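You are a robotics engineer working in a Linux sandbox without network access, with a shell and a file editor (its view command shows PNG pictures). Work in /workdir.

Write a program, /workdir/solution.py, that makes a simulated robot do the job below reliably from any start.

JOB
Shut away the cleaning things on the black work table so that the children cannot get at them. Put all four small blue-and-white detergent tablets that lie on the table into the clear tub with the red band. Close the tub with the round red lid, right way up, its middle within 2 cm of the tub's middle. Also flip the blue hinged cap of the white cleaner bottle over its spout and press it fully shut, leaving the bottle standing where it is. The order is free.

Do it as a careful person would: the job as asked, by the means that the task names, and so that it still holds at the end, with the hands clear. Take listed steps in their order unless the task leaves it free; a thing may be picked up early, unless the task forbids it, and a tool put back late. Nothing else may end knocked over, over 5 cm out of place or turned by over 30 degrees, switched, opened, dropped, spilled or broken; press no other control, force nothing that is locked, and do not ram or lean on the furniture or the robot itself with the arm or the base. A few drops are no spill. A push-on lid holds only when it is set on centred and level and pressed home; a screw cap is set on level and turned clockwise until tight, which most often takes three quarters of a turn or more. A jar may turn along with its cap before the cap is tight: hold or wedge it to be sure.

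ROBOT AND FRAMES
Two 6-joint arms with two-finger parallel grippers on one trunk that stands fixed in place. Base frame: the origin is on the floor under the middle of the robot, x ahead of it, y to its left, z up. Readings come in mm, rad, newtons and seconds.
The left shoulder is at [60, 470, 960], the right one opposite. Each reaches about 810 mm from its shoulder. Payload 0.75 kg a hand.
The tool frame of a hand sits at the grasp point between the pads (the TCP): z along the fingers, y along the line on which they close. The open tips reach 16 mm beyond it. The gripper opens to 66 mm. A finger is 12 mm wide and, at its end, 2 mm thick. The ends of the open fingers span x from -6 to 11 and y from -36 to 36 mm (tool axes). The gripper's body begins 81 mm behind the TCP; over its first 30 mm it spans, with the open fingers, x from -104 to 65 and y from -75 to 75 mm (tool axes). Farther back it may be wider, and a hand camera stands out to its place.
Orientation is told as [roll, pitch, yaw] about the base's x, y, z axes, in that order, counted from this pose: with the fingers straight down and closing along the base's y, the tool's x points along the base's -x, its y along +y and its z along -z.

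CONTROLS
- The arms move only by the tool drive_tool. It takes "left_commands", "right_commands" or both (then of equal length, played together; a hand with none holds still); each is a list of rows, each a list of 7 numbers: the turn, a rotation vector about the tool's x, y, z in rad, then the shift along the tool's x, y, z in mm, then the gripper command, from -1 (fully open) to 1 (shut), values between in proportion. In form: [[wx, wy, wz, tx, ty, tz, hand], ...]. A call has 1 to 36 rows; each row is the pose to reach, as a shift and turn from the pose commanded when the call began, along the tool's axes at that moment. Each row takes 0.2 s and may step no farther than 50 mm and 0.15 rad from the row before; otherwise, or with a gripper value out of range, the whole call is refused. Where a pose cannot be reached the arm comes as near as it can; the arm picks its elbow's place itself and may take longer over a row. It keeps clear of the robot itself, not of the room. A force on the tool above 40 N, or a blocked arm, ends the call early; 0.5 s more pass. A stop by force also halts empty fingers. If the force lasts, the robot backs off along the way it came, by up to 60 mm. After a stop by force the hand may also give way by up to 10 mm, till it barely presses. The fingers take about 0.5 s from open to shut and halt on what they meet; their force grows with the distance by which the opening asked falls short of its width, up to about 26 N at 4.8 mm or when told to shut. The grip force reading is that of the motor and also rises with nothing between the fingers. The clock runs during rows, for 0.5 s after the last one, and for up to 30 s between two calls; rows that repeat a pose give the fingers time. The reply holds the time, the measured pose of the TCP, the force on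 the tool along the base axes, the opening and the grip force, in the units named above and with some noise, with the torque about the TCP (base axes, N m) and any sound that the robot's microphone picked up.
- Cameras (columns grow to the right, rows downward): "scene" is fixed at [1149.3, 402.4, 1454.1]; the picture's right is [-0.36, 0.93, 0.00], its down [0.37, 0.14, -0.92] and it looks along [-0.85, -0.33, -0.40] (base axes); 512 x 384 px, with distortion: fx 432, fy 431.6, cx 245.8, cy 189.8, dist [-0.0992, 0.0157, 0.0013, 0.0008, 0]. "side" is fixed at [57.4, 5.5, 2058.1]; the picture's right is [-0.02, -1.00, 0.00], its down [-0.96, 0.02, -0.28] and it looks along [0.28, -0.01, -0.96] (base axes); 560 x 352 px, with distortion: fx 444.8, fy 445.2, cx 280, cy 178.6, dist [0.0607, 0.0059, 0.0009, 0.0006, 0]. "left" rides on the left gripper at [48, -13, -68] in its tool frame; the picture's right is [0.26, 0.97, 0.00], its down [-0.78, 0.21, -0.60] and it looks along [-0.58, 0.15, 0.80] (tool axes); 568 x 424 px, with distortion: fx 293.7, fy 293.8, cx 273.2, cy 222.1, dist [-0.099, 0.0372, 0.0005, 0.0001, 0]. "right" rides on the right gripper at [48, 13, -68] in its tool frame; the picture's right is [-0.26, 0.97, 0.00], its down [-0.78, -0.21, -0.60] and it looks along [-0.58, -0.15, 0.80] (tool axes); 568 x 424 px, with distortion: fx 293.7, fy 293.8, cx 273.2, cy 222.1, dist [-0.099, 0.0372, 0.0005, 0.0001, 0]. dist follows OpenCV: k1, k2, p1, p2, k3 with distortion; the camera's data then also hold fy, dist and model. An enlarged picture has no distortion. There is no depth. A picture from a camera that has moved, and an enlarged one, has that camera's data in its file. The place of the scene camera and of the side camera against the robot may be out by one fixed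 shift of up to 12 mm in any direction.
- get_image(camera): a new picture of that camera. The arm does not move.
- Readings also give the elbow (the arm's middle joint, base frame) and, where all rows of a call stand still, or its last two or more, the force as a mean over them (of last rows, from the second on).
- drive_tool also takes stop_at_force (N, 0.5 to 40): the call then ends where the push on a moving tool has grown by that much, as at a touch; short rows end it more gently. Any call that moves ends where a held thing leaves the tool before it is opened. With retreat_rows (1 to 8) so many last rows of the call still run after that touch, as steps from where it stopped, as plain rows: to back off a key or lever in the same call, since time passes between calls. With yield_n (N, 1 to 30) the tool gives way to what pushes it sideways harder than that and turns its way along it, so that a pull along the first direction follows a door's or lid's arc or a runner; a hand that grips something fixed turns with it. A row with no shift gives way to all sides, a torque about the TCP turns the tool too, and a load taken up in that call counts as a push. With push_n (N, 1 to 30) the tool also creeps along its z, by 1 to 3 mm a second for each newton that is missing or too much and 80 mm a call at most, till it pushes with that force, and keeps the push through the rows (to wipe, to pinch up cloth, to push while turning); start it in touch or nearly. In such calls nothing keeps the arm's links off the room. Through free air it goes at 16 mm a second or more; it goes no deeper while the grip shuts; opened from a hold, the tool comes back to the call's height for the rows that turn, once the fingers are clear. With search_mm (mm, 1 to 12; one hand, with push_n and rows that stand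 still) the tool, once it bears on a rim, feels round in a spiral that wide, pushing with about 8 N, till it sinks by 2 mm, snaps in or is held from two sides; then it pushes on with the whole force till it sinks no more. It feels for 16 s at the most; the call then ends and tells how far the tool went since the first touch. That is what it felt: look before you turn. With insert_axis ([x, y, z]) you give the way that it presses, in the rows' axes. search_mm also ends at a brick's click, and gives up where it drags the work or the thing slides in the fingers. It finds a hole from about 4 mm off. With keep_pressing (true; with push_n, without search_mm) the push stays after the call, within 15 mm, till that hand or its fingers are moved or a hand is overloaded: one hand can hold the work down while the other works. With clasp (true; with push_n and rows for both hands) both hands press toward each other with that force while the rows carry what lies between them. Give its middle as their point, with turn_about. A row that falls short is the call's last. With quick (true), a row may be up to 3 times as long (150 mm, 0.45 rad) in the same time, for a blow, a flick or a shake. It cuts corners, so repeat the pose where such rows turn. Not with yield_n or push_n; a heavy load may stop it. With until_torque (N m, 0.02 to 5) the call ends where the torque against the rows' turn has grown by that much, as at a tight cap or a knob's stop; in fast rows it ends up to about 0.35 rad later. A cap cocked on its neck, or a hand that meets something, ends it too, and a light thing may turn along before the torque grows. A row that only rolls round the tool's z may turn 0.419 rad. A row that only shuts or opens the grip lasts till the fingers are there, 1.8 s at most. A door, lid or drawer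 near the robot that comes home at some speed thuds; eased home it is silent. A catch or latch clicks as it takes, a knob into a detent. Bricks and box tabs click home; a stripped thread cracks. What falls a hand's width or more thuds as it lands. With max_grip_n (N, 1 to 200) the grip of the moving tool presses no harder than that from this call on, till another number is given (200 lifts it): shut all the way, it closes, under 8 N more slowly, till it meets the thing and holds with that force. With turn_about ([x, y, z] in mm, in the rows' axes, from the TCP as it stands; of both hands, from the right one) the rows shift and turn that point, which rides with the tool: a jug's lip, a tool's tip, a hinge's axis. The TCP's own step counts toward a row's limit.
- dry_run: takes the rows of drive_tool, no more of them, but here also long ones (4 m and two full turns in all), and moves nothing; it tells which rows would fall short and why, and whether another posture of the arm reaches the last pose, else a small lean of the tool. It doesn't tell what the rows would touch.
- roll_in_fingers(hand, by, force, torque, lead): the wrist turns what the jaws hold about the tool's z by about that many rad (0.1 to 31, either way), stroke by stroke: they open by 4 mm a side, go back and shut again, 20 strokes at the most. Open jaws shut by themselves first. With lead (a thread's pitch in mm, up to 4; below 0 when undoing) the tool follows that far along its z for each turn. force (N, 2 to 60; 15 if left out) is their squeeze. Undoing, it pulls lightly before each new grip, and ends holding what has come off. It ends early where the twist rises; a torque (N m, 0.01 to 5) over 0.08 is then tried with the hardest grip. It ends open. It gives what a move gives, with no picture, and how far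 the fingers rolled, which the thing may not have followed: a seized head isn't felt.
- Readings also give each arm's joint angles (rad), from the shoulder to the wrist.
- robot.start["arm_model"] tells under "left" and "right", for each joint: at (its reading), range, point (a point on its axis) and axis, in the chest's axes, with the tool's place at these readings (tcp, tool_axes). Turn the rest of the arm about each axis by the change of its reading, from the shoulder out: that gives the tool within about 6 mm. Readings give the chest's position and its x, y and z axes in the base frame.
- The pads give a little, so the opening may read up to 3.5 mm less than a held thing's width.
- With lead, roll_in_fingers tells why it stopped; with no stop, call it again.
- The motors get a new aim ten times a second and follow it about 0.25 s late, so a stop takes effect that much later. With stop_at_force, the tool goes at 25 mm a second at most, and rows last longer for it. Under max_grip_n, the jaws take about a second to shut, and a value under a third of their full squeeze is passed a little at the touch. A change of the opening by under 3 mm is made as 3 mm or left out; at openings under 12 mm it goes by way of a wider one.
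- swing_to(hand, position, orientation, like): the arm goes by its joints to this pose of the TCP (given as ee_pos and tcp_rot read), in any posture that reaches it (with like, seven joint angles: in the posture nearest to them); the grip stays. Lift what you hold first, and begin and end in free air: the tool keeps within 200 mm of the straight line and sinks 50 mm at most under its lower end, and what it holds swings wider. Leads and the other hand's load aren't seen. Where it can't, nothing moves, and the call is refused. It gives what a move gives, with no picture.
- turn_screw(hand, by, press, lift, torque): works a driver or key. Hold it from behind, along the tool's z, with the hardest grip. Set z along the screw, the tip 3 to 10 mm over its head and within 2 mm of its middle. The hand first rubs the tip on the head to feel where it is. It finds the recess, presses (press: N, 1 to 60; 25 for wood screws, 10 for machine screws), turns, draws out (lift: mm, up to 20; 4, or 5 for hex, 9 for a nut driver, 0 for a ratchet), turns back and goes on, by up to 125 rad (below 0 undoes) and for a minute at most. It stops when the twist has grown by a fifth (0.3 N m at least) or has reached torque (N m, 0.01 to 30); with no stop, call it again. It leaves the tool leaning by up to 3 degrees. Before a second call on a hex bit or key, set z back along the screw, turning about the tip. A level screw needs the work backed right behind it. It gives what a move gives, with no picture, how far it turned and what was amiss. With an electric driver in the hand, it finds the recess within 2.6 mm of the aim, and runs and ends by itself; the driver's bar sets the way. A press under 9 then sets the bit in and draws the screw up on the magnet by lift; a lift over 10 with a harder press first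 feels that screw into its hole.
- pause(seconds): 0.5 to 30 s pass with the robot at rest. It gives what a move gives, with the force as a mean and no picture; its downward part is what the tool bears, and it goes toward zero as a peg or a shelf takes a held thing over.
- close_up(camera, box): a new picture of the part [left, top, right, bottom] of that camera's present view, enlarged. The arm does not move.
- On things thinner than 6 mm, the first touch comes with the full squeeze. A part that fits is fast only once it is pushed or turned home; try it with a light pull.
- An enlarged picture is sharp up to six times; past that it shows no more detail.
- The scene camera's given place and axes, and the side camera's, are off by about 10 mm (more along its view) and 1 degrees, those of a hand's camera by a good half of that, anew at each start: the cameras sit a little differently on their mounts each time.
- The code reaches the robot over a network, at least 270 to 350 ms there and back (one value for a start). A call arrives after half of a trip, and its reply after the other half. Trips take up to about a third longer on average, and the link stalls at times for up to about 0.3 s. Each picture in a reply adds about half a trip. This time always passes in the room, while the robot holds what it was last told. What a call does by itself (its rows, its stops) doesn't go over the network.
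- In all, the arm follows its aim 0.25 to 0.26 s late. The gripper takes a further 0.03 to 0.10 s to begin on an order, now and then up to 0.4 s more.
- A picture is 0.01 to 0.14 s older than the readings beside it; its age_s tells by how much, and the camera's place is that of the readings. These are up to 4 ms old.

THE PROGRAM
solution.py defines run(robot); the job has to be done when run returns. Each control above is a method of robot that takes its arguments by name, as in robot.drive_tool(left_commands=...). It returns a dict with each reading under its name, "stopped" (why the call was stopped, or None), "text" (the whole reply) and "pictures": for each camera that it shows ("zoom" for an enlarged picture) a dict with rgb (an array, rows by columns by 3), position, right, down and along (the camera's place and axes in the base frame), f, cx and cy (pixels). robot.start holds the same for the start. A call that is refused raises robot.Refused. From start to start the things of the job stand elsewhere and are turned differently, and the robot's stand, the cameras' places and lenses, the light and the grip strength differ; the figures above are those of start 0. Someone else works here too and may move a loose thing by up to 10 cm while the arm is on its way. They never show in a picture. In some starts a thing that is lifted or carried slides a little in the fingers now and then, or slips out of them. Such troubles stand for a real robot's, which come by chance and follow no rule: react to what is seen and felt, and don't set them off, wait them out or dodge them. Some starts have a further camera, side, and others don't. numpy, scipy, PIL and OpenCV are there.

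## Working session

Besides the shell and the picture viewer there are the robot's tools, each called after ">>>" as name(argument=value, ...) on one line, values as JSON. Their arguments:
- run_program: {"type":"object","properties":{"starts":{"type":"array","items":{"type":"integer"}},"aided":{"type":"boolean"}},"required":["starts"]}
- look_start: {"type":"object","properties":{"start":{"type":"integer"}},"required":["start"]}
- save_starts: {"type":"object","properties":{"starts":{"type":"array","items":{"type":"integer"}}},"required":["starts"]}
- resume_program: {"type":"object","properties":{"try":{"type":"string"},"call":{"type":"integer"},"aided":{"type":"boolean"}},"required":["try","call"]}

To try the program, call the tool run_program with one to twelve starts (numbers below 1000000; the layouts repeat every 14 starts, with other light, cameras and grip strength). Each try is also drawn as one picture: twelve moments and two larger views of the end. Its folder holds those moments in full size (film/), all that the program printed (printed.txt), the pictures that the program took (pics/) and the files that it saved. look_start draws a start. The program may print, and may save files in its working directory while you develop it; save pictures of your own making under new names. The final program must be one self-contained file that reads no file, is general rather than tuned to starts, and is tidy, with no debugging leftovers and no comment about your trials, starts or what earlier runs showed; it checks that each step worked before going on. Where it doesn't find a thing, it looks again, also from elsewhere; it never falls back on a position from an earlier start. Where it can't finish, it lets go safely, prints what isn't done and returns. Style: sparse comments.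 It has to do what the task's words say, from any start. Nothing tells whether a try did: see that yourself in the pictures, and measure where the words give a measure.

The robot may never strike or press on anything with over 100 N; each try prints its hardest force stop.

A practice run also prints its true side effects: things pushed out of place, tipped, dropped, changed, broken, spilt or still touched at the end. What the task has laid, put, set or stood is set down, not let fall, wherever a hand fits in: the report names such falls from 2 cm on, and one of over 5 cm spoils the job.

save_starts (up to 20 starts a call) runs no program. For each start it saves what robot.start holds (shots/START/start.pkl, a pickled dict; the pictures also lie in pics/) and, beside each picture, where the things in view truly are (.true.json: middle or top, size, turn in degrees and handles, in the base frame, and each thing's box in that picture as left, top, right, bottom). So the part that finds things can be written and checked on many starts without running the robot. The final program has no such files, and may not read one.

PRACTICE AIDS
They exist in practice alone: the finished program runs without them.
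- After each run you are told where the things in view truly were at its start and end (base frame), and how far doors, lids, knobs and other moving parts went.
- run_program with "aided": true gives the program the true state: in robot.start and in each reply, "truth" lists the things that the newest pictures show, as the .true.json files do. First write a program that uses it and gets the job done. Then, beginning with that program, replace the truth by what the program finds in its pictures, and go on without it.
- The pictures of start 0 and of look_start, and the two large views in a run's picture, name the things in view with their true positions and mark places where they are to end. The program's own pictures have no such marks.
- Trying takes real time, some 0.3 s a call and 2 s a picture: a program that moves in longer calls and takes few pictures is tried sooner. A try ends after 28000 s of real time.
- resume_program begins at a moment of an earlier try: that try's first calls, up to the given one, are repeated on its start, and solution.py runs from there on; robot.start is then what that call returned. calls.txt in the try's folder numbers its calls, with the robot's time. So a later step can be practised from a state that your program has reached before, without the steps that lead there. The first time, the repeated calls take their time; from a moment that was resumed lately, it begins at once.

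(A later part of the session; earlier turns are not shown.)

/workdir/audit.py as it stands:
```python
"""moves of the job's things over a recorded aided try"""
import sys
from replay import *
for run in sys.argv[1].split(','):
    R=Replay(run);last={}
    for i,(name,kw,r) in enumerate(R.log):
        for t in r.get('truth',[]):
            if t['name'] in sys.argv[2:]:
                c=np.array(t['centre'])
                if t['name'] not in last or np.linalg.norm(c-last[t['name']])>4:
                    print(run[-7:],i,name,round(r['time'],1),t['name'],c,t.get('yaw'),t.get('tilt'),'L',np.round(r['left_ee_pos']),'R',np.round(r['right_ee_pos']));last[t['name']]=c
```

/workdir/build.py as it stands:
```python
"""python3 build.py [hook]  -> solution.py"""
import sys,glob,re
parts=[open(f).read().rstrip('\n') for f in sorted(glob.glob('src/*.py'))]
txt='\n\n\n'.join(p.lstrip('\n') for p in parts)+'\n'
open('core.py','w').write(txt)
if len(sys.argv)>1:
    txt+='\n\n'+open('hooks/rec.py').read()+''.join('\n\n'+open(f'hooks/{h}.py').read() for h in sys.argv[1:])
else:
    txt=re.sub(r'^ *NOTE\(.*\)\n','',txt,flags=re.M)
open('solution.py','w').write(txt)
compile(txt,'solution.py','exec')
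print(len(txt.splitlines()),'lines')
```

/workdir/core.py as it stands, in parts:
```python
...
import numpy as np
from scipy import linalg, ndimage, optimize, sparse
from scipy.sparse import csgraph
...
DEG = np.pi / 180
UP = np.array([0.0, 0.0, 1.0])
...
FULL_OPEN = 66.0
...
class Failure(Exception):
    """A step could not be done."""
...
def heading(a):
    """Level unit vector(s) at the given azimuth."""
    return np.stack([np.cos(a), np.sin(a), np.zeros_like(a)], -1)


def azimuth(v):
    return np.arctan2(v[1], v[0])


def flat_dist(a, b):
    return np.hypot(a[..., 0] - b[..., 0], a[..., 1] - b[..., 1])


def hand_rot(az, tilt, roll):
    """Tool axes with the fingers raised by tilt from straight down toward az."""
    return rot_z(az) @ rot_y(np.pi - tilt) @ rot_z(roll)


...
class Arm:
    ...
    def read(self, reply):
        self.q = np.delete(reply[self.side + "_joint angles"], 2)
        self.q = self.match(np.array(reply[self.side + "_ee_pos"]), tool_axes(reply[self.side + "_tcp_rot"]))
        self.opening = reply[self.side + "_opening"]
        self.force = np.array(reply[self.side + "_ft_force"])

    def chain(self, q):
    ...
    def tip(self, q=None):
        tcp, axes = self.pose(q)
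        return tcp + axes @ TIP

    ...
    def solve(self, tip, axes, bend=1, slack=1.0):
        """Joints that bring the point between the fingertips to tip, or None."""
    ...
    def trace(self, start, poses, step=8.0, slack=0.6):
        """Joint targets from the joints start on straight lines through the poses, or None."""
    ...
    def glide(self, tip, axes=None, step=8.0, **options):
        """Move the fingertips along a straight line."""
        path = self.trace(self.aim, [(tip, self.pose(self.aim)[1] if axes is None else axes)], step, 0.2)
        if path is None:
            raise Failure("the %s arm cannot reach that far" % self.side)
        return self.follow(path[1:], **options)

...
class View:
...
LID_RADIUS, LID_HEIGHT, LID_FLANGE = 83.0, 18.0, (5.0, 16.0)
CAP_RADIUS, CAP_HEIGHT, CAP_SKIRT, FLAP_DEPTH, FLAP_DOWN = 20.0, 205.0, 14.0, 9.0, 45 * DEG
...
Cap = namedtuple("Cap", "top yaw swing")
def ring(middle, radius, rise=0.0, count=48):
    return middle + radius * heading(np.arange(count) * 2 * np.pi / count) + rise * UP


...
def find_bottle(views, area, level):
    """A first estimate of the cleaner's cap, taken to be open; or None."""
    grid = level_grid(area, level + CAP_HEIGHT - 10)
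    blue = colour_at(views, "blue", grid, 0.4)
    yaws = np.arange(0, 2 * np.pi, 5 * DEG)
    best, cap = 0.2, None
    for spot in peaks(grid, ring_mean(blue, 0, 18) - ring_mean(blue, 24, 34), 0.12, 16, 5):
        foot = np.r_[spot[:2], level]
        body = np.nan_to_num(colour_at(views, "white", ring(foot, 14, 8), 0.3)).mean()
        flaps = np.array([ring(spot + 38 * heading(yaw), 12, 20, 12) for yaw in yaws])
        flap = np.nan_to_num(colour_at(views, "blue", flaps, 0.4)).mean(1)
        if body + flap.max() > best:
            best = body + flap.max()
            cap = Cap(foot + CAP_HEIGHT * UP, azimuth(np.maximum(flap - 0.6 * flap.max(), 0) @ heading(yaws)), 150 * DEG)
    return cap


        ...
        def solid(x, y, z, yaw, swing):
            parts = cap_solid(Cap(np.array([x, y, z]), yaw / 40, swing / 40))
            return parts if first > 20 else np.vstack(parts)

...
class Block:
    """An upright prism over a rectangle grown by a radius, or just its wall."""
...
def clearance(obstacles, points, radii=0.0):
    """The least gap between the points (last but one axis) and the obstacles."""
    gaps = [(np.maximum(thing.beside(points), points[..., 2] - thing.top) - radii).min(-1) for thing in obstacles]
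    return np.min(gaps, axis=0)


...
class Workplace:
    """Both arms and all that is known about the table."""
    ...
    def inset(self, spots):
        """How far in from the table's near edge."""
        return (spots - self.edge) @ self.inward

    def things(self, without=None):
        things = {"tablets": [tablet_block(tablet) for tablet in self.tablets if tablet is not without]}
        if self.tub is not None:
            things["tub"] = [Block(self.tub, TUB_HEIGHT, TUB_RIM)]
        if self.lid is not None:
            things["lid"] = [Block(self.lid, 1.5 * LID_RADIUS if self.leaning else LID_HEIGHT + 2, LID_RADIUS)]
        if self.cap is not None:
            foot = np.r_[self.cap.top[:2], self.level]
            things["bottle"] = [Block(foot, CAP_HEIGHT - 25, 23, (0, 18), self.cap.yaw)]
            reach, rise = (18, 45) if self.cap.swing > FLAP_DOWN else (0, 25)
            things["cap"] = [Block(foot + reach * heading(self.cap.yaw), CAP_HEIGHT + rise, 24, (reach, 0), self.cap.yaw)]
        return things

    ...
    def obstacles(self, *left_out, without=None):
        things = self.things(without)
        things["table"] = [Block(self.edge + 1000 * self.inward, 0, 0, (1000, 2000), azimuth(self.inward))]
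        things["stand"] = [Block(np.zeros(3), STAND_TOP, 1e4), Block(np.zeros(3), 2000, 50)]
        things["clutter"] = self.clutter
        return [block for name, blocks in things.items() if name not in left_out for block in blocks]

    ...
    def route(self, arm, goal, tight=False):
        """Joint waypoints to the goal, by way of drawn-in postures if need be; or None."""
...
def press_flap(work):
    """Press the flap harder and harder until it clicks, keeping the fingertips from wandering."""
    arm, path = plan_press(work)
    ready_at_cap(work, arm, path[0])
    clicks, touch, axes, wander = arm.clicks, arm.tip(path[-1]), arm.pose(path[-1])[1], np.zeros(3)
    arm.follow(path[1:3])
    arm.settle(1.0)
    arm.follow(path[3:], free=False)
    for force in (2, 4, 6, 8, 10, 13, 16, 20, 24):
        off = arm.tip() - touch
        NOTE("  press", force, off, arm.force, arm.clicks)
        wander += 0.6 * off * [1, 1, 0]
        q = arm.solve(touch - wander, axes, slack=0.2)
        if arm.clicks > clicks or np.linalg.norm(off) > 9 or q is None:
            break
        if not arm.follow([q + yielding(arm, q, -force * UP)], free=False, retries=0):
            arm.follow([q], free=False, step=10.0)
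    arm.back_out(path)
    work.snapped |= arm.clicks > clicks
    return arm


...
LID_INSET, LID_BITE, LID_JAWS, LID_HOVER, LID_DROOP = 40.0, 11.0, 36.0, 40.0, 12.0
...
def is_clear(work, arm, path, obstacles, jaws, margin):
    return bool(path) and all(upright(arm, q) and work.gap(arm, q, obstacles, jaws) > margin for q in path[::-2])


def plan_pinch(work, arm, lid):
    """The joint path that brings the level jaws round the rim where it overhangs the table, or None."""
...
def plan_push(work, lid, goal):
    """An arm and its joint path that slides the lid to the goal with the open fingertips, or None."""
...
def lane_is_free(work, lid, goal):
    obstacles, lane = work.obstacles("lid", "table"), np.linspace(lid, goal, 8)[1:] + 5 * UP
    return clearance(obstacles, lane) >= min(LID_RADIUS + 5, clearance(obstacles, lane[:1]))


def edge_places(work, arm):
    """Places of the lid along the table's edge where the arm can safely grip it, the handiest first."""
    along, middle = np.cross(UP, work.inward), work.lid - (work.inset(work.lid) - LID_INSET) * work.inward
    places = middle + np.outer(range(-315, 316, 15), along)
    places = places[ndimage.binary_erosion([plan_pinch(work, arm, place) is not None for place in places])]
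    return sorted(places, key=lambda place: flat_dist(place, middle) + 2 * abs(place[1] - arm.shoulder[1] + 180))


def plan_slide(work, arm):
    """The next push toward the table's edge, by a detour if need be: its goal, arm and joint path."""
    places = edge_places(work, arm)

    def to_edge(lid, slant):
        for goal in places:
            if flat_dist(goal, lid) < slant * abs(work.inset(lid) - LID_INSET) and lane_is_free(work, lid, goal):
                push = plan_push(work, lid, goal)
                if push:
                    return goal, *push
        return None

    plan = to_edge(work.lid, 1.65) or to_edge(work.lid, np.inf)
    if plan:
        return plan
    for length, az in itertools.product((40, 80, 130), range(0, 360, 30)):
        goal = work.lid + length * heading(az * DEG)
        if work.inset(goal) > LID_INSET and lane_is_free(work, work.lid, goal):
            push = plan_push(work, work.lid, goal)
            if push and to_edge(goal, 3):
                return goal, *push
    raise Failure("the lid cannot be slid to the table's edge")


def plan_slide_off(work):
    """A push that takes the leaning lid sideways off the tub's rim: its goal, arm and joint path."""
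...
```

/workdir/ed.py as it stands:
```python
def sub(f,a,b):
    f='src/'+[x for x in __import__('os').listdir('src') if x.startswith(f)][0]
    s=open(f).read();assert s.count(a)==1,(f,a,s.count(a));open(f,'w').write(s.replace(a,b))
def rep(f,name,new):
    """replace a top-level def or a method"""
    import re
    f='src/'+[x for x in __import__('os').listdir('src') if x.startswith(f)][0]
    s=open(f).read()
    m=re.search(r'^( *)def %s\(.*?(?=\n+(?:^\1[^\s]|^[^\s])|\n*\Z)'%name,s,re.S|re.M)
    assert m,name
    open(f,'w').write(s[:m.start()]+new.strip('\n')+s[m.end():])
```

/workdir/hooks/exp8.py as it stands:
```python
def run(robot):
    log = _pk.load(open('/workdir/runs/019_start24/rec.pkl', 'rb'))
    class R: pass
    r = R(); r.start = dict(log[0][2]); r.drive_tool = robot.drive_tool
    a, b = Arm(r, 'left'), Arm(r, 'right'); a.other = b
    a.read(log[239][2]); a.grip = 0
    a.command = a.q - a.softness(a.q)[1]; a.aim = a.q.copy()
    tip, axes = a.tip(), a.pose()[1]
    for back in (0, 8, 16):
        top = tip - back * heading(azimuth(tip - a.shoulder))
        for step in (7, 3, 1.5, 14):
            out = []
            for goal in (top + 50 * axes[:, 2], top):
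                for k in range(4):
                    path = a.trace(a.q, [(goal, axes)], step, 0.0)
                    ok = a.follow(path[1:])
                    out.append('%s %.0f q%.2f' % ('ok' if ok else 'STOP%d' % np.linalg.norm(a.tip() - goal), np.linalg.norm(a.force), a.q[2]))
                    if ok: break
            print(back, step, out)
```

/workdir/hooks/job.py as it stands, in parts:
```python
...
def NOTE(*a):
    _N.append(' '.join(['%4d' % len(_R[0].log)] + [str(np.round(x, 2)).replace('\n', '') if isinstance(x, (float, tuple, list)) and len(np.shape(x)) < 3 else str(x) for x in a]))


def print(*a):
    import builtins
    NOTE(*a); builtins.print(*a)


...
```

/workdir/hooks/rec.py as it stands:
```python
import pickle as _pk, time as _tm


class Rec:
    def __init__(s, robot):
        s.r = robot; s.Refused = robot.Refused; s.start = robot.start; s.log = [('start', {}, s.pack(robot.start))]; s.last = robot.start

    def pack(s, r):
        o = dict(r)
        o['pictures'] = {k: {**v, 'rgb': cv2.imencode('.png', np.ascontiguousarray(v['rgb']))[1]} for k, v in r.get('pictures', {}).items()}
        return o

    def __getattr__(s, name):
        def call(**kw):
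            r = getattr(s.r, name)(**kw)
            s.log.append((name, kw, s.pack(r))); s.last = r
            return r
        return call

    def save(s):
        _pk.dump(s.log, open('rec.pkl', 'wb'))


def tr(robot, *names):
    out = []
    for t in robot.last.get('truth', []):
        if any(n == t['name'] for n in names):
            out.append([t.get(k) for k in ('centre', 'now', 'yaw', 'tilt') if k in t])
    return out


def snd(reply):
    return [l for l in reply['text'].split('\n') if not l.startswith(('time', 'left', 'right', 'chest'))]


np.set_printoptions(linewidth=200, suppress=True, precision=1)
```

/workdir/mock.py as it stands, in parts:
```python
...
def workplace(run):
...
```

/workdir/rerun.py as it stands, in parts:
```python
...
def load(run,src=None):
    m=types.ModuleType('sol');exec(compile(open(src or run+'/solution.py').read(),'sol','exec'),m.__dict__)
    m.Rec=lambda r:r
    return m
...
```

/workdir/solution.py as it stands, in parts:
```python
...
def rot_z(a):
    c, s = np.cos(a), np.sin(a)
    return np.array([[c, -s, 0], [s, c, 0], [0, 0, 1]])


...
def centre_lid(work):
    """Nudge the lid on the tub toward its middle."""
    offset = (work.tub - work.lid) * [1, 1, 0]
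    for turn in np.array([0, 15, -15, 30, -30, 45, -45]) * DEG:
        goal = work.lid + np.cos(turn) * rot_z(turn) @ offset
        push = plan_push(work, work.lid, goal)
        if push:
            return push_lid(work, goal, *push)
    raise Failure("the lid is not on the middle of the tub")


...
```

>>> run_program(starts=[42,44,45,46], aided=true)

```text
start 42: the program ran to its end; ended at 1031 s after 450 calls; force stops 0; side effects: none; picture: runs/030_start42/film.png
truly, at the start (base frame, mm): detergent tablet middle [339.0, -39.0, 936.0], turned -159.0 degrees; detergent tub middle [519.0, 75.0, 966.0], turned -99.0 degrees; detergent tablet middle [323.0, 107.0, 936.0], turned -94.0 degrees; detergent tablet middle [603.0, 237.0, 936.0], turned -112.0 degrees; detergent tablet middle [380.0, -87.0, 936.0], turned 4.0 degrees; red tub lid middle [407.0, 359.0, 937.0], turned 120.0 degrees; cream cleaner flip lid middle [530.0, -70.0, 1142.0], turned to 150.0 degrees (shut 0.0, open 150.0); brass pestle middle [575.0, 635.0, 998.0], turned -90.0 degrees; sour cherry middle [593.0, 401.0, 942.0], turned -90.0 degrees; sour cherry middle [593.0, 378.0, 942.0], turned -90.0 degrees; saucer middle [605.0, 390.0, 937.0], turned -90.0 degrees; sour cherry middle [616.0, 401.0, 942.0], turned -90.0 degrees; side plate middle [620.0, -455.0, 937.0], turned -90.0 degrees; sour cherry middle [616.0, 378.0, 942.0], turned -90.0 degrees; brass mortar middle [640.0, 540.0, 964.0], turned -90.0 degrees; pomegranate half middle [650.0, -294.0, 947.0], turned -90.0 degrees
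truly, at the end (base frame, mm): detergent tablet middle [552.0, 71.0, 940.0], turned -53.0 degrees; detergent tub middle [523.0, 73.0, 966.0], turned -100.0 degrees; detergent tablet middle [535.0, 42.0, 940.0], turned 118.0 degrees; detergent tablet middle [558.0, 67.0, 956.0], turned 118.0 degrees; detergent tablet middle [540.0, 45.0, 956.0], turned -62.0 degrees; red tub lid middle [522.0, 70.0, 1011.0], turned 138.0 degrees; cream cleaner flip lid middle [490.0, -70.0, 1138.0], turned to -0.0 degrees (shut 0.0, open 150.0); brass pestle middle [575.0, 635.0, 998.0], turned -90.0 degrees; sour cherry middle [593.0, 401.0, 942.0], turned -90.0 degrees; sour cherry middle [593.0, 378.0, 942.0], turned -90.0 degrees; saucer middle [605.0, 390.0, 937.0], turned -90.0 degrees; sour cherry middle [616.0, 401.0, 942.0], turned -90.0 degrees; side plate middle [620.0, -455.0, 937.0], turned -90.0 degrees; sour cherry middle [616.0, 378.0, 942.0], turned -90.0 degrees; brass mortar middle [640.0, 540.0, 964.0], turned -90.0 degrees; pomegranate half middle [650.0, -294.0, 947.0], turned -90.0 degrees
truly, parts that move: cream cleaner flip lid turns from 0 (shut) to 150 (open) degrees: 150 at the start, -0 to 150 on the way, -0 at the end; cherry stoner plunger slides from 0 (shut) to 22 (open) mm: -0 at the start, -0 to -0 on the way, -0 at the end; press lever turns from 0 (shut) to 62 (open) degrees: 0 at the start, 0 to 0 on the way, 0 at the end
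Setback: the lid is not where it was.
Setback: the lid cannot be slid to the table's edge.
Setback: the lid cannot be slid to the table's edge.
Setback: the lid cannot be slid to the table's edge.
Setback: the lid cannot be slid to the table's edge.
Done.

start 44: the program ran to its end; ended at 665 s after 276 calls; force stops 0; side effects: none; picture: runs/030_start44/film.png
truly, at the start (base frame, mm): detergent tablet middle [259.0, 123.0, 936.0], turned 147.0 degrees; detergent tub middle [498.0, 149.0, 966.0], turned -14.0 degrees; detergent tablet middle [288.0, 178.0, 936.0], turned 70.0 degrees; detergent tablet middle [493.0, 335.0, 936.0], turned -114.0 degrees; detergent tablet middle [270.0, -29.0, 936.0], turned -123.0 degrees; red tub lid middle [311.0, 328.0, 937.0], turned -96.0 degrees; cream cleaner flip lid middle [480.0, -20.0, 1142.0], turned to 150.0 degrees (shut 0.0, open 150.0); sour cherry middle [543.0, 451.0, 942.0], turned -90.0 degrees; sour cherry middle [543.0, 428.0, 942.0], turned -90.0 degrees; saucer middle [555.0, 440.0, 937.0], turned -90.0 degrees; sour cherry middle [566.0, 451.0, 942.0], turned -90.0 degrees; sour cherry middle [566.0, 428.0, 942.0], turned -90.0 degrees; side plate middle [570.0, -405.0, 937.0], turned -90.0 degrees; brass pestle middle [525.0, 685.0, 998.0], turned -90.0 degrees; brass mortar middle [590.0, 590.0, 964.0], turned -90.0 degrees; cherry stoner plunger middle [680.0, 430.0, 1071.0], slid to -0.0 (shut 0.0, open 22.0)
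truly, at the end (base frame, mm): detergent tablet middle [481.0, 140.0, 956.0], turned 84.0 degrees; detergent tub middle [499.0, 148.0, 966.0], turned -13.0 degrees; detergent tablet middle [482.0, 141.0, 940.0], turned 175.0 degrees; detergent tablet middle [523.0, 155.0, 940.0], turned 5.0 degrees; detergent tablet middle [523.0, 155.0, 956.0], turned -15.0 degrees; red tub lid middle [499.0, 147.0, 1011.0], turned 162.0 degrees; cream cleaner flip lid middle [440.0, -20.0, 1138.0], turned to -0.0 degrees (shut 0.0, open 150.0); sour cherry middle [543.0, 451.0, 942.0], turned -90.0 degrees; sour cherry middle [543.0, 428.0, 942.0], turned -90.0 degrees; saucer middle [555.0, 440.0, 937.0], turned -90.0 degrees; sour cherry middle [566.0, 451.0, 942.0], turned -90.0 degrees; sour cherry middle [566.0, 428.0, 942.0], turned -90.0 degrees; brass pestle middle [525.0, 685.0, 998.0], turned -90.0 degrees; side plate middle [570.0, -405.0, 937.0], turned -90.0 degrees; brass mortar middle [590.0, 590.0, 964.0], turned -90.0 degrees; cherry stoner plunger middle [680.0, 430.0, 1071.0], slid to -0.0 (shut 0.0, open 22.0)
truly, parts that move: cream cleaner flip lid turns from 0 (shut) to 150 (open) degrees: 150 at the start, -0 to 150 on the way, -0 at the end; cherry stoner plunger slides from 0 (shut) to 22 (open) mm: -0 at the start, -0 to -0 on the way, -0 at the end; press lever turns from 0 (shut) to 62 (open) degrees: 0 at the start, 0 to 0 on the way, 0 at the end
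Setback: the lid is not where it was.
Done.

start 45: the program ran to its end; ended at 1139 s after 502 calls; force stops 0; side effects: none; picture: runs/030_start45/film.png
truly, at the start (base frame, mm): detergent tablet middle [402.0, 17.0, 936.0], turned 44.0 degrees; detergent tub middle [589.0, 80.0, 966.0], turned 82.0 degrees; detergent tablet middle [475.0, 67.0, 936.0], turned -12.0 degrees; detergent tablet middle [651.0, 242.0, 936.0], turned 143.0 degrees; detergent tablet middle [358.0, -114.0, 936.0], turned 174.0 degrees; red tub lid middle [437.0, 313.0, 937.0], turned -156.0 degrees; cream cleaner flip lid middle [580.0, -70.0, 1142.0], turned to 150.0 degrees (shut 0.0, open 150.0); brass pestle middle [625.0, 635.0, 998.0], turned -90.0 degrees; sour cherry middle [643.0, 401.0, 942.0], turned -90.0 degrees; sour cherry middle [643.0, 378.0, 942.0], turned -90.0 degrees; saucer middle [655.0, 390.0, 937.0], turned -90.0 degrees; sour cherry middle [666.0, 401.0, 942.0], turned -90.0 degrees; sour cherry middle [666.0, 378.0, 942.0], turned -90.0 degrees; side plate middle [670.0, -455.0, 937.0], turned -90.0 degrees; brass mortar middle [690.0, 540.0, 964.0], turned -90.0 degrees
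truly, at the end (base frame, mm): detergent tablet middle [583.0, 83.0, 974.0], turned -70.0 degrees; detergent tub middle [589.0, 81.0, 966.0], turned 82.0 degrees; detergent tablet middle [621.0, 69.0, 940.0], turned -17.0 degrees; detergent tablet middle [618.0, 68.0, 956.0], turned 163.0 degrees; detergent tablet middle [587.0, 85.0, 949.0], turned -160.0 degrees; red tub lid middle [447.0, 38.0, 937.0], turned -152.0 degrees; cream cleaner flip lid middle [540.0, -70.0, 1138.0], turned to 0.0 degrees (shut 0.0, open 150.0); brass pestle middle [625.0, 635.0, 998.0], turned -90.0 degrees; sour cherry middle [643.0, 401.0, 942.0], turned -90.0 degrees; sour cherry middle [643.0, 378.0, 942.0], turned -90.0 degrees; saucer middle [655.0, 390.0, 937.0], turned -90.0 degrees; sour cherry middle [666.0, 401.0, 942.0], turned -90.0 degrees; side plate middle [670.0, -455.0, 937.0], turned -90.0 degrees; sour cherry middle [666.0, 378.0, 942.0], turned -90.0 degrees; brass mortar middle [690.0, 540.0, 964.0], turned -90.0 degrees
truly, parts that move: cream cleaner flip lid turns from 0 (shut) to 150 (open) degrees: 150 at the start, 0 to 150 on the way, 0 at the end; cherry stoner plunger slides from 0 (shut) to 22 (open) mm: -0 at the start, -0 to -0 on the way, -0 at the end; press lever turns from 0 (shut) to 62 (open) degrees: 0 at the start, 0 to 0 on the way, 0 at the end
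Setback: the lid has no free way to the tub.
Setback: the lid is not where it was.
Setback: the lid cannot be slid to the table's edge.
Setback: the lid cannot be slid to the table's edge.
Setback: the lid cannot be slid to the table's edge.
Setback: the lid cannot be slid to the table's edge.
Setback: the lid cannot be slid to the table's edge.
Setback: the lid cannot be slid to the table's edge.
Not done: the tub is not closed.

start 46: the program ran to its end; ended at 656 s after 271 calls; force stops 0; side effects: none; picture: runs/030_start46/film.png
truly, at the start (base frame, mm): detergent tablet middle [368.0, -15.0, 936.0], turned -119.0 degrees; detergent tub middle [487.0, 122.0, 966.0], turned -87.0 degrees; detergent tablet middle [285.0, 162.0, 936.0], turned -95.0 degrees; detergent tablet middle [505.0, 256.0, 936.0], turned -49.0 degrees; detergent tablet middle [245.0, -111.0, 936.0], turned -107.0 degrees; red tub lid middle [372.0, 353.0, 937.0], turned 8.0 degrees; cream cleaner flip lid middle [480.0, -70.0, 1142.0], turned to 150.0 degrees (shut 0.0, open 150.0); brass pestle middle [525.0, 635.0, 998.0], turned -90.0 degrees; sour cherry middle [543.0, 401.0, 942.0], turned -90.0 degrees; sour cherry middle [543.0, 378.0, 942.0], turned -90.0 degrees; saucer middle [555.0, 390.0, 937.0], turned -90.0 degrees; side plate middle [570.0, -455.0, 937.0], turned -90.0 degrees; sour cherry middle [566.0, 401.0, 942.0], turned -90.0 degrees; sour cherry middle [566.0, 378.0, 942.0], turned -90.0 degrees; brass mortar middle [590.0, 540.0, 964.0], turned -90.0 degrees; cherry stoner plunger middle [680.0, 380.0, 1071.0], slid to -0.0 (shut 0.0, open 22.0)
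truly, at the end (base frame, mm): detergent tablet middle [474.0, 122.0, 956.0], turned -112.0 degrees; detergent tub middle [487.0, 122.0, 966.0], turned -87.0 degrees; detergent tablet middle [500.0, 105.0, 940.0], turned 50.0 degrees; detergent tablet middle [471.0, 121.0, 940.0], turned 143.0 degrees; detergent tablet middle [507.0, 103.0, 956.0], turned -77.0 degrees; red tub lid middle [486.0, 120.0, 1012.0], turned 69.0 degrees; cream cleaner flip lid middle [440.0, -70.0, 1138.0], turned to 0.0 degrees (shut 0.0, open 150.0); brass pestle middle [525.0, 635.0, 998.0], turned -90.0 degrees; sour cherry middle [543.0, 401.0, 942.0], turned -90.0 degrees; sour cherry middle [543.0, 378.0, 942.0], turned -90.0 degrees; saucer middle [555.0, 390.0, 937.0], turned -90.0 degrees; sour cherry middle [566.0, 401.0, 942.0], turned -90.0 degrees; side plate middle [570.0, -455.0, 937.0], turned -90.0 degrees; sour cherry middle [566.0, 378.0, 942.0], turned -90.0 degrees; brass mortar middle [590.0, 540.0, 964.0], turned -90.0 degrees; cherry stoner plunger middle [680.0, 380.0, 1071.0], slid to -0.0 (shut 0.0, open 22.0)
truly, parts that move: cream cleaner flip lid turns from 0 (shut) to 150 (open) degrees: 150 at the start, 0 to 150 on the way, 0 at the end; cherry stoner plunger slides from 0 (shut) to 22 (open) mm: -0 at the start, -0 to -0 on the way, -0 at the end; press lever turns from 0 (shut) to 62 (open) degrees: 0 at the start, 0 to 0 on the way, 0 at the end
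Setback: the lid is not where it was.
Done.
```

```bash
cd /workdir; for r in runs/030_*; do echo "== $r"; awk '/INJECT/{p=1} p' $r/notes.txt | grep -v "again white" | head -24; done
```

```text
== runs/030_start42
 182 INJECT lean
 187    again red None 0.45
 187 Setback: the lid is not where it was.
 232 Setback: the lid cannot be slid to the table's edge.
 276 Setback: the lid cannot be slid to the table's edge.
 320 Setback: the lid cannot be slid to the table's edge.
 364 Setback: the lid cannot be slid to the table's edge.
 410 check lid [0. 0. 0.] 0.0 0.0
 413 check lid [0. 0. 0.] 0.0 0.0
 417    again red [-0.3  1.8  0. ] 0.98
 422 check lid [-20.7   4.3   0.4] 0.5 0.6
 433    again red [ 0.2 -0.8  0. ] 0.77
 446    again red [ 1.1 -3.1  0. ] 0.86
 450 closed [ 0.2 -3.3 75. ]
 451 Done.
== runs/030_start44
 185 INJECT lean
 190    again red None 0.45
 190 Setback: the lid is not where it was.
 237 check lid [-0.5  0.4 -0.8] 1.0 0.48
 240 check lid [0. 0. 0.] 0.0 0.12
 243    again red [-0.5  3.9  0. ] 1.0
 248 check lid [-21.4   9.6  -0.2] 0.82 0.57
 259    again red [-0.8  0.1  0. ] 0.73
 272    again red [ 2.4 -1.6  0. ] 0.92
 276 closed [-0.9 -0.8 75. ]
 277 Done.
== runs/030_start45
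 233 INJECT lean
 238    again red None 0.45
 238 Setback: the lid is not where it was.
 283 Setback: the lid cannot be slid to the table's edge.
 327 Setback: the lid cannot be slid to the table's edge.
 371 Setback: the lid cannot be slid to the table's edge.
 415 Setback: the lid cannot be slid to the table's edge.
 459 Setback: the lid cannot be slid to the table's edge.
 503 Setback: the lid cannot be slid to the table's edge.
 503 Not done: the tub is not closed.
== runs/030_start46
 180 INJECT lean
 185    again red None 0.45
 185 Setback: the lid is not where it was.
 232 check lid [-0.   0.8 -0.5] 0.98 0.73
 235 check lid [0. 0. 0.] 0.0 0.17
 239    again red [1.2 0.7 0. ] 1.0
 244 check lid [0.7 0.4 0.5] 0.8 0.73
 254    again red [ 0.3 -1.1  0. ] 0.84
 267    again red [ 0.9 -2.2  0. ] 0.98
 271 closed [-1.1 -2.3 75. ]
 272 Done.
```

```bash
cd /workdir; cat > mc.py <<'EOF'
from mock import *
import multiprocessing as mp
core.NOTE=lambda *a:None
def job(k):
    w=workplace('sv/%d'%k);w.tablets=[];arm=w.left;w.cap=w.cap._replace(swing=0.)
    s='';T=0
    for d in (150,175):
      for az in range(90,226,15):
        w.lid=w.tub+d*heading(az*DEG)
        if w.inset(w.lid)<10 or clearance(w.obstacles('lid','table','tub'),(w.lid+5*UP)[None])<LID_RADIUS-4: s+='-';continue
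        try:
            for n in range(6):
                if w.inset(w.lid)<LID_INSET+12 and plan_pinch(w,arm,w.lid): break
                t=time.time()
                try: g,a,p=plan_slide(w,arm)
                finally: T=max(T,time.time()-t)
                if not w.route(a,p[0]): raise Failure('route')
                w.lid=g
            else: raise Failure('loop')
            s+=str(n)
        except Failure as e: s+={'route':'R','loop':'L'}.get(str(e),'X')
      s+=' '
    print('%2d'%k,s,round(T),flush=True)
with mp.Pool(2) as p: p.map(job,[int(a) for a in sys.argv[1:]] or range(14),1)
EOF
OMP_NUM_THREADS=1 timeout 570 python3 mc.py
```

```text
 0 11112111X- 111111112-  2
 1 X2222211X- 111111111X  2
 3 X111122X-- X1111111X-  2
 2 X111121XX- X11111112-  3
 4 11112211X- -11111112-  3
 6 11111111X- 111111111-  2
 5 X112222X-- X1112112--  4
 7 11111111X- 111111112-  2
 8 11111111XX 111100111X  1
10 11112111X- 111111111X  3
 9 X111222X-- X1111112--  3
11 111111111X 1111101111  1
12 X111122XX- X1111112X-  2
13 11112111X- 111111112-  3
```

```bash
cd /workdir; cat > e1.py <<'EOF'
from ed import *
rep('g_','plan_slide','''
def plan_slide(work, arm):
    """The next push toward the table's edge, by detours if need be: its goal, arm and joint path."""
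    places = edge_places(work, arm)

    def pushes(lid, goals):
        return ((goal, *push) for goal in goals if lane_is_free(work, lid, goal)
                for push in [plan_push(work, lid, goal)] if push)

    def to_edge(lid):
        depth = abs(work.inset(lid) - LID_INSET)
        return next(pushes(lid, sorted(places, key=lambda place: flat_dist(place, lid) > 1.65 * depth)), None)

    plan, detours = to_edge(work.lid), [(work.lid, None)]
    if plan:
        return plan
    for lid, first in itertools.islice(detours, 15):
        goals = (goal for length in (40, 80, 130) for goal in ring(lid, length, count=24)
                 if work.inset(goal) > LID_INSET and all(flat_dist(goal, spot) > 20 for spot, _ in detours))
        for plan in pushes(lid, goals):
            if to_edge(plan[0]):
                return first or plan
            detours.append((plan[0], first or plan))
    raise Failure("the lid cannot be slid to the table's edge")
''')
EOF
python3 e1.py; python3 build.py; OMP_NUM_THREADS=1 timeout 570 python3 mc.py
```

```text
1738 lines
 0 11112111X- 111111112-  2
 1 X2232211X- 1111111112  3
 2 X111121XX- X11111112-  5
 3 X111122X-- X11111113-  2
 4 11112211X- -11111112-  2
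 6 11111111X- 111111111-  1
 5 X112222X-- X1112112--  5
 8 111111112X 1111001112  1
 7 11111111X- 111111112-  2
10 11112111X- 111111111X  2
 9 X111222X-- X1111112--  3
11 111111111X 1111101111  1
12 X111122XX- X1111112X-  2
13 11112111X- 111111112-  2
```

```bash
cd /workdir; cat hooks/rec.py | head -50; cat replay.py; sed -n 172,178p runs/028_start42/calls.txt; ls hooks
```

```text
import pickle as _pk, time as _tm


class Rec:
    def __init__(s, robot):
        s.r = robot; s.Refused = robot.Refused; s.start = robot.start; s.log = [('start', {}, s.pack(robot.start))]; s.last = robot.start

    def pack(s, r):
        o = dict(r)
        o['pictures'] = {k: {**v, 'rgb': cv2.imencode('.png', np.ascontiguousarray(v['rgb']))[1]} for k, v in r.get('pictures', {}).items()}
        return o

    def __getattr__(s, name):
        def call(**kw):
            r = getattr(s.r, name)(**kw)
            s.log.append((name, kw, s.pack(r))); s.last = r
            return r
        return call

    def save(s):
        _pk.dump(s.log, open('rec.pkl', 'wb'))


def tr(robot, *names):
    out = []
    for t in robot.last.get('truth', []):
        if any(n == t['name'] for n in names):
            out.append([t.get(k) for k in ('centre', 'now', 'yaw', 'tilt') if k in t])
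    return out


def snd(reply):
    return [l for l in reply['text'].split('\n') if not l.startswith(('time', 'left', 'right', 'chest'))]


np.set_printoptions(linewidth=200, suppress=True, precision=1)
import pickle,cv2,numpy as np
def unpack(r):
    o=dict(r);o['pictures']={k:{**v,'rgb':cv2.imdecode(v['rgb'],cv2.IMREAD_UNCHANGED)} for k,v in r['pictures'].items()};return o
class Done(Exception): pass
class Replay:
    class Refused(Exception): pass
    def __init__(s,run):
        s.log=pickle.load(open(run+'/rec.pkl','rb'));s.start=unpack(s.log[0][2]);s.n=0;s.last=s.start
    def __getattr__(s,name):
        def call(**kw):
            s.n+=1
            if s.n>=len(s.log) or s.log[s.n][0]!=name: raise Done(s.n)
            s.last=unpack(s.log[s.n][2]);return s.last
        return call
172 428.2 s drive_tool
173 430.1 s drive_tool
174 433.1 s drive_tool
175 438.2 s drive_tool
176 440.5 s drive_tool
177 443.9 s drive_tool
178 444.2 s get_image
exp1.py
exp2.py
exp3.py
exp4.py
exp5.py
exp6.py
exp7.py
exp8.py
f_drop.py
f_lean.py
f_lid.py
f_mix.py
f_tab.py
fault.py
job.py
rec.py
survey.py
```

```bash
cd /workdir; cat > hooks/resume.py <<'EOF'
# practice: go on with the lid from a moment of an earlier try
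STEPS = STEPS[2:]
_init0 = Workplace.__init__


def _resumed(self, robot):
    now = robot.start
    log = _pk.load(open('/workdir/runs/%s/rec.pkl' % open('/workdir/resume.txt').read().strip(), 'rb'))
    first = dict(log[0][2])
    robot.start = first
    _init0(self, robot)
    for arm in self.arms:
        arm.read(now)
        arm.command, arm.aim, arm.grip = arm.q.copy(), arm.q.copy(), round(arm.opening)
    self.placed = 4
    self.left.glide(self.left.tip() + 60 * UP)


Workplace.__init__ = _resumed
EOF
cat > mkres.py <<'EOF'
import sys,pickle,subprocess,numpy as np
run=sys.argv[1]
s=pickle.load(open('runs/%s/rec.pkl'%run,'rb'))[0][2]
s={k:v for k,v in s.items() if k not in('truth','text')}
def plain(o):
    if isinstance(o,dict): return {k:plain(v) for k,v in o.items() if k!='rgb'}
    if isinstance(o,(list,tuple,np.ndarray)): return [plain(v) for v in o]
    return o.item() if isinstance(o,np.generic) else o
h=open('hooks/resume.py').read()
a=h.index("    log = _pk");b=h.index("    robot.start = first")
open('hooks/res.py','w').write(h[:a]+"    first = %r\n"%plain(s)+h[b:])
subprocess.run(['python3','build.py','job','res'])
EOF
python3 mkres.py 028_start42
```

```text
1829 lines
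```

>>> resume_program(try="028_start42", call=175, aided=true)

```text
start 42: the program ran to its end; ended at 678 s after 100 calls; force stops 0; side effects: none; picture: runs/031_start42/film.png
truly, at the start (base frame, mm): detergent tablet middle [339.0, -39.0, 936.0], turned -159.0 degrees; detergent tub middle [519.0, 75.0, 966.0], turned -99.0 degrees; detergent tablet middle [323.0, 107.0, 936.0], turned -94.0 degrees; detergent tablet middle [603.0, 237.0, 936.0], turned -112.0 degrees; detergent tablet middle [380.0, -87.0, 936.0], turned 4.0 degrees; red tub lid middle [407.0, 359.0, 937.0], turned 120.0 degrees; cream cleaner flip lid middle [530.0, -70.0, 1142.0], turned to 150.0 degrees (shut 0.0, open 150.0); brass pestle middle [575.0, 635.0, 998.0], turned -90.0 degrees; sour cherry middle [593.0, 401.0, 942.0], turned -90.0 degrees; sour cherry middle [593.0, 378.0, 942.0], turned -90.0 degrees; saucer middle [605.0, 390.0, 937.0], turned -90.0 degrees; sour cherry middle [616.0, 401.0, 942.0], turned -90.0 degrees; side plate middle [620.0, -455.0, 937.0], turned -90.0 degrees; sour cherry middle [616.0, 378.0, 942.0], turned -90.0 degrees; brass mortar middle [640.0, 540.0, 964.0], turned -90.0 degrees; pomegranate half middle [650.0, -294.0, 947.0], turned -90.0 degrees
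truly, at the end (base frame, mm): detergent tablet middle [550.0, 75.0, 940.0], turned -52.0 degrees; detergent tub middle [520.0, 75.0, 966.0], turned -98.0 degrees; detergent tablet middle [530.0, 48.0, 940.0], turned 119.0 degrees; detergent tablet middle [551.0, 80.0, 956.0], turned -34.0 degrees; detergent tablet middle [534.0, 46.0, 956.0], turned -61.0 degrees; red tub lid middle [517.0, 72.0, 1012.0], turned 103.0 degrees; cream cleaner flip lid middle [490.0, -70.0, 1138.0], turned to -0.0 degrees (shut 0.0, open 150.0); brass pestle middle [575.0, 635.0, 998.0], turned -90.0 degrees; sour cherry middle [593.0, 401.0, 942.0], turned -90.0 degrees; sour cherry middle [593.0, 378.0, 942.0], turned -90.0 degrees; saucer middle [605.0, 390.0, 937.0], turned -90.0 degrees; sour cherry middle [616.0, 401.0, 942.0], turned -90.0 degrees; sour cherry middle [616.0, 378.0, 942.0], turned -90.0 degrees; side plate middle [620.0, -455.0, 937.0], turned -90.0 degrees; brass mortar middle [640.0, 540.0, 964.0], turned -90.0 degrees; pomegranate half middle [650.0, -294.0, 947.0], turned -90.0 degrees
truly, parts that move: cream cleaner flip lid turns from 0 (shut) to 150 (open) degrees: 150 at the start, -0 to 150 on the way, -0 at the end; cherry stoner plunger slides from 0 (shut) to 22 (open) mm: -0 at the start, -0 to -0 on the way, -0 at the end; press lever turns from 0 (shut) to 62 (open) degrees: 0 at the start, 0 to 0 on the way, 0 at the end
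Done.
```

```bash
cd /workdir; r=$(ls -d runs/031*); echo $r; cat $r/notes.txt
```

```text
runs/031_start42
  48 leaning [395.6 128.1 929.9] 0.31901658
  50 check lid [0. 0. 0.] 0.0 0.68
  53 check lid [0. 0. 0.] 0.0 0.28
  56    again red [-4.3 -3.7  0. ] 0.99
  59 check lid [ 0.3  0.1 -0.7] 1.0 0.43
  62 check lid [0. 0. 0.] 0.0 0.1
  65    again red [-2.6 -1.7  0. ] 0.98
  72 check lid [-19.1  -0.3  -0.1] 0.6 0.67
  83    again red [1.6 0.2 0. ] 0.73
  85    again white [-2.3 -0.3  0. ] 0.97
  96    again red [-0.2 -2.3  0. ] 0.9
 100    again white [2.3 0.4 0. ] 0.77
 100 closed [-2.5 -2.8 75. ]
 101 Done.
```

```bash
cd /workdir; cat > e1.py <<'EOF'
from ed import *
rep('g_','plan_push','''
def plan_push(work, lid, goal, drag=False):
    """An arm and its joint path that slides the lid to the goal, or None.

    The open fingertips push against the lid's rim or, to drag it, press lightly on its top.
    """
    way, obstacles = (goal - lid) / np.linalg.norm(goal - lid), work.obstacles("lid", "table")
    start, end = (lid + 12 * UP, goal + 12 * UP) if drag else (lid - 102 * way + 8 * UP, goal - 82 * way + 8 * UP)
    stops = start, end, end - 10 * way + 20 * drag * UP, end - 10 * way + 70 * UP
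    for arm, turn, tilt in itertools.product(work.arms, (np.pi, 0), (0, 10, 20, 30, -10, -20, -30)):
        axes = hand_rot(azimuth(-way), tilt * DEG, turn)
        path = arm.trace(arm.solve(start + 70 * UP, axes), [(stop, axes) for stop in stops])
        if is_clear(work, arm, path, obstacles, FULL_OPEN, 4):
            return arm, path
    return None
''')
rep('g_','plan_slide','''
def plan_slide(work, arm):
    """The next slide toward the table's edge, by a detour if need be: its goal, arm and joint path."""
    places = edge_places(work, arm)

    def slides(lid, goals):
        goals = [goal for goal in goals if lane_is_free(work, lid, goal)]
        return ((goal, *push) for drag in (False, True) for goal in goals
                for push in [plan_push(work, lid, goal, drag)] if push)

    def to_edge(lid):
        depth = abs(work.inset(lid) - LID_INSET)
        return next(slides(lid, sorted(places, key=lambda place: flat_dist(place, lid) > 1.65 * depth)), None)

    detours = [goal for length in (40, 80, 130) for goal in ring(work.lid, length, count=24)
               if work.inset(goal) > LID_INSET]
    plan = to_edge(work.lid) or next((plan for plan in slides(work.lid, detours) if to_edge(plan[0])), None)
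    if plan is None:
        raise Failure("the lid cannot be slid to the table's edge")
    return plan
''')
EOF
python3 e1.py; python3 build.py; OMP_NUM_THREADS=1 timeout 500 python3 mc.py; sed -n 236,240p runs/030_start45/calls.txt; python3 mkres.py 030_start45
```

```text
1737 lines
 0 111111111- 111111111-  2
 1 111111112- 1111111112  1
 3 11111111-- 111111111-  1
 2 111111111- 111111111-  2
 4 111111111- -11111111-  1
 5 11111111-- 11111111--  1
 6 111111111- 111111111-  1
 7 111111111- 111111111-  1
 8 1111111112 1111001112  1
 9 11111111-- 11111111--  1
10 111111111- 1111111111  2
11 1111111112 1111101111  1
12 111111111- 111111111-  1
13 111111111- 111111111-  1
236 579.8 s drive_tool
237 580.2 s get_image
238 586.8 s drive_tool
239 590.3 s drive_tool
240 590.6 s get_image
1828 lines
```

>>> resume_program(try="030_start45", call=233, aided=true)

```text
start 45: the program ran to its end; ended at 789 s after 89 calls; force stops 0; side effects: none; picture: runs/032_start45/film.png
truly, at the start (base frame, mm): detergent tablet middle [402.0, 17.0, 936.0], turned 44.0 degrees; detergent tub middle [589.0, 80.0, 966.0], turned 82.0 degrees; detergent tablet middle [475.0, 67.0, 936.0], turned -12.0 degrees; detergent tablet middle [651.0, 242.0, 936.0], turned 143.0 degrees; detergent tablet middle [358.0, -114.0, 936.0], turned 174.0 degrees; red tub lid middle [437.0, 313.0, 937.0], turned -156.0 degrees; cream cleaner flip lid middle [580.0, -70.0, 1142.0], turned to 150.0 degrees (shut 0.0, open 150.0); brass pestle middle [625.0, 635.0, 998.0], turned -90.0 degrees; sour cherry middle [643.0, 401.0, 942.0], turned -90.0 degrees; sour cherry middle [643.0, 378.0, 942.0], turned -90.0 degrees; saucer middle [655.0, 390.0, 937.0], turned -90.0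 degrees; sour cherry middle [666.0, 401.0, 942.0], turned -90.0 degrees; sour cherry middle [666.0, 378.0, 942.0], turned -90.0 degrees; side plate middle [670.0, -455.0, 937.0], turned -90.0 degrees; brass mortar middle [690.0, 540.0, 964.0], turned -90.0 degrees
truly, at the end (base frame, mm): detergent tablet middle [583.0, 83.0, 974.0], turned -70.0 degrees; detergent tub middle [589.0, 81.0, 966.0], turned 82.0 degrees; detergent tablet middle [621.0, 69.0, 940.0], turned -17.0 degrees; detergent tablet middle [618.0, 68.0, 956.0], turned 163.0 degrees; detergent tablet middle [587.0, 85.0, 949.0], turned -161.0 degrees; red tub lid middle [587.0, 78.0, 1012.0], turned -146.0 degrees; cream cleaner flip lid middle [540.0, -70.0, 1138.0], turned to 0.0 degrees (shut 0.0, open 150.0); brass pestle middle [625.0, 635.0, 998.0], turned -90.0 degrees; sour cherry middle [643.0, 401.0, 942.0], turned -90.0 degrees; sour cherry middle [643.0, 378.0, 942.0], turned -90.0 degrees; saucer middle [655.0, 390.0, 937.0], turned -90.0 degrees; sour cherry middle [666.0, 401.0, 942.0], turned -90.0 degrees; sour cherry middle [666.0, 378.0, 942.0], turned -90.0 degrees; brass mortar middle [690.0, 540.0, 964.0], turned -90.0 degrees; side plate middle [670.0, -455.0, 937.0], turned -90.0 degrees
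truly, parts that move: cream cleaner flip lid turns from 0 (shut) to 150 (open) degrees: 150 at the start, 0 to 150 on the way, 0 at the end; cherry stoner plunger slides from 0 (shut) to 22 (open) mm: -0 at the start, -0 to -0 on the way, -0 at the end; press lever turns from 0 (shut) to 62 (open) degrees: 0 at the start, 0 to 0 on the way, 0 at the end
Done.
```

```bash
cd /workdir; r=$(ls -d runs/032*); echo $r; cat $r/notes.txt; python3 audit.py $r 'red tub lid' 'detergent tub' | cut -c1-130
```

```text
runs/032_start45
  49 check lid [ 0.7 -1.2 -0.6] 1.0 0.43
  52 check lid [0. 0. 0.] 0.0 0.1
  55    again red [ 4.  -2.2  0. ] 0.96
  61 check lid [-12.1   5.7  -1.3] 0.76 0.63
  72    again red [1. 2. 0.] 0.92
  74    again white [-3.5 -1.   0. ] 0.92
  85    again red [ 0.8 -3.1  0. ] 0.81
  89    again white [2.7 0.5 0. ] 0.81
  89 closed [-1.9 -3.6 75. ]
  90 Done.
start45 0 start 571.5 detergent tub [589.  81. 966.] 82.0 0 L [ 365.    3. 1091.] R [ 297. -470. 1156.]
start45 0 start 571.5 red tub lid [447.  38. 937.] -152.0 0 L [ 365.    3. 1091.] R [ 297. -470. 1156.]
start45 52 drive_tool 693.0 red tub lid [364. 141. 937.] -152.0 0 L [ 362.  132. 1026.] R [ 298. -470. 1160.]
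start45 64 drive_tool 724.0 red tub lid [ 394.  143. 1042.] -152.0 5 L [ 298.  112. 1056.] R [ 297. -470. 1160.]
start45 65 drive_tool 726.3 red tub lid [ 464.  125. 1053.] -148.0 5 L [ 370.   88. 1067.] R [ 297. -470. 1160.]
start45 66 drive_tool 727.8 red tub lid [ 496.  118. 1057.] -146.0 5 L [ 402.   79. 1071.] R [ 297. -470. 1160.]
start45 74 drive_tool 755.2 red tub lid [ 588.   77. 1045.] -146.0 6 L [ 493.   39. 1061.] R [ 298. -468. 1157.]
start45 75 drive_tool 756.5 red tub lid [ 588.   78. 1035.] -146.0 6 L [ 493.   39. 1050.] R [ 298. -468. 1157.]
start45 76 drive_tool 758.1 red tub lid [ 587.   78. 1015.] -146.0 6 L [ 493.   38. 1030.] R [ 298. -468. 1157.]
```

```bash
cd /workdir; cat > e1.py <<'EOF'
from ed import *
sub('g_','''    for turn in np.array([0, 15, -15, 30, -30, 45, -45]) * DEG:
        goal = work.lid + np.cos(turn) * rot_z(turn) @ offset
        push = plan_push(work, work.lid, goal)
''','''    for drag, turn in itertools.product((False, True), np.array([0, 15, -15, 30, -30, 45, -45]) * DEG):
        goal = work.lid + np.cos(turn) * rot_z(turn) @ offset
        push = plan_push(work, work.lid, goal, drag)
''')
EOF
python3 e1.py; python3 build.py; awk 'length>120{print FILENAME": "FNR": "length}' src/*.py; python3 -m pyflakes solution.py 2>&1 | head; grep -n "NOTE\|DEBUG\|open(\|start 4\|trial" solution.py; cat > unused.py <<'EOF'
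import ast,re
src=open('solution.py').read();t=ast.parse(src)
names=[n.name for n in ast.walk(t) if isinstance(n,(ast.FunctionDef,ast.ClassDef))]+[x.id for n in t.body if isinstance(n,ast.Assign) for g in n.targets for x in ast.walk(g) if isinstance(x,ast.Name)]+[a.asname or a.name for n in t.body if isinstance(n,(ast.Import,ast.ImportFrom)) for a in n.names]
print('once:',[n for n in set(names) if len(re.findall(r'\b%s\b'%n,src))<2])
for f in ast.walk(t):
    if isinstance(f,ast.FunctionDef):
        loads={x.id for x in ast.walk(f) if isinstance(x,ast.Name) and isinstance(x.ctx,ast.Load)}
        st={x.id for x in ast.walk(f) if isinstance(x,ast.Name) and isinstance(x.ctx,ast.Store)}|{a.arg for a in f.args.args}
        u=st-loads-{'_','self'}
        if u: print(f.name,u)
attrs={x.attr for x in ast.walk(t) if isinstance(x,ast.Attribute) and isinstance(x.ctx,ast.Store)}-{x.attr for x in ast.walk(t) if isinstance(x,ast.Attribute) and isinstance(x.ctx,ast.Load)}
print(attrs)
EOF
python3 unused.py; cat > t.py <<'EOF'
from mock import *
core.NOTE=lambda *a:None
for k in (3,12,1,11,0):
    w=workplace('sv/%d'%k);w.tablets=[];w.cap=w.cap._replace(swing=0.);s=''
    core.push_lid=lambda work,goal,arm,path: str(int(np.degrees(np.arccos(min(1,flat_dist(goal,work.lid)/30)))//14))+('d' if flat_dist(arm.tip(path[0]),work.lid)<50 else ' ')
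    for az in range(0,360,30):
        w.lid=w.tub+75*UP+30*heading(az*DEG)
        try: s+=centre_lid(w)
        except Failure: s+='X '
    print(k,s)
EOF
python3 t.py
```

```text
1737 lines
src/c_find.py: 271: 121
src/d_plan.py: 205: 122
python3.13: No module named pyflakes
607:        shapes = [solid(*trial) for trial in state + np.vstack([np.zeros(len(state)), 0.01 * np.eye(len(state))])]
once: ['optimize']
{'force'}
3 X X X 2 0 0 0 2 X X X X 
12 X X X 2 0 0 0 3 X X X X 
1 X X 3 1 0 0 0 0 2 X X X 
11 0d3 1 0 0 0 0 0 3 0d0d0d
0 X X 2 0 0 0 0 2 X X X X 
```

```bash
cd /workdir; cp t.py tc.py; cat > e1.py <<'EOF'
from ed import *
sub('g_','''(0, 10, 20, 30, -10, -20, -30)):
        axes = hand_rot(azimuth(-way), tilt * DEG, turn)''','''(0, 10, 20, 30, -10, -20, -30, 40)):
        axes = hand_rot(azimuth(lid - arm.shoulder if drag else -way), tilt * DEG, turn)''')
sub('a_','from scipy import linalg, ndimage, optimize, sparse','from scipy import linalg, ndimage, sparse')
sub('a_','''        self.force = np.array(reply[self.side + "_ft_force"])\n''','')
sub('e_','NOTE("  press", force, off, arm.force, arm.clicks)','NOTE("  press", force, off, arm.clicks)')
sub('c_','''        shapes = [solid(*trial) for trial in state + np.vstack([np.zeros(len(state)), 0.01 * np.eye(len(state))])]''','''        shapes = [solid(*nudged) for nudged in [state, *state + 0.01 * np.eye(len(state))]]''')
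sub('c_','''            best = body + flap.max()
            cap = Cap(foot + CAP_HEIGHT * UP, azimuth(np.maximum(flap - 0.6 * flap.max(), 0) @ heading(yaws)), 150 * DEG)
''','''            yaw = azimuth(np.maximum(flap - 0.6 * flap.max(), 0) @ heading(yaws))
            best, cap = body + flap.max(), Cap(foot + CAP_HEIGHT * UP, yaw, 150 * DEG)
''')
sub('d_','''            things["cap"] = [Block(foot + reach * heading(self.cap.yaw), CAP_HEIGHT + rise, 24, (reach, 0), self.cap.yaw)]
''','''            middle = foot + reach * heading(self.cap.yaw)
            things["cap"] = [Block(middle, CAP_HEIGHT + rise, 24, (reach, 0), self.cap.yaw)]
''')
EOF
python3 e1.py; python3 build.py; python3 unused.py; python3 tc.py; OMP_NUM_THREADS=1 timeout 400 python3 mc.py
```

```text
1737 lines
once: []
set()
3 X X 0d2 0 0 0 2 0dX X X 
12 X X 0d2 0 0 0 3 X X X X 
1 X X 3 1 0 0 0 0 2 X X X 
11 0 0 1 0 0 0 0 0 3 0d0d0 
0 0d0d2 0 0 0 0 2 0d0d0d0d
 0 111111111- 111111111-  2
 1 111111111- 1111111112  1
 3 11111111-- 111111111-  2
 2 111111111- 111111111-  2
 4 111111111- -11111111-  2
 5 11111111-- 11111111--  2
 6 111111111- 111111111-  2
 7 111111111- 111111111-  1
 8 1111111112 1111001112  1
 9 11111111-- 11111111--  2
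10 111111111- 1111111111  2
11 1111111112 1111101111  1
12 111111111- 111111111-  2
13 111111111- 111111111-  2
```

```bash
cd /workdir; python3 mkres.py 030_start45
```

```text
1828 lines
```

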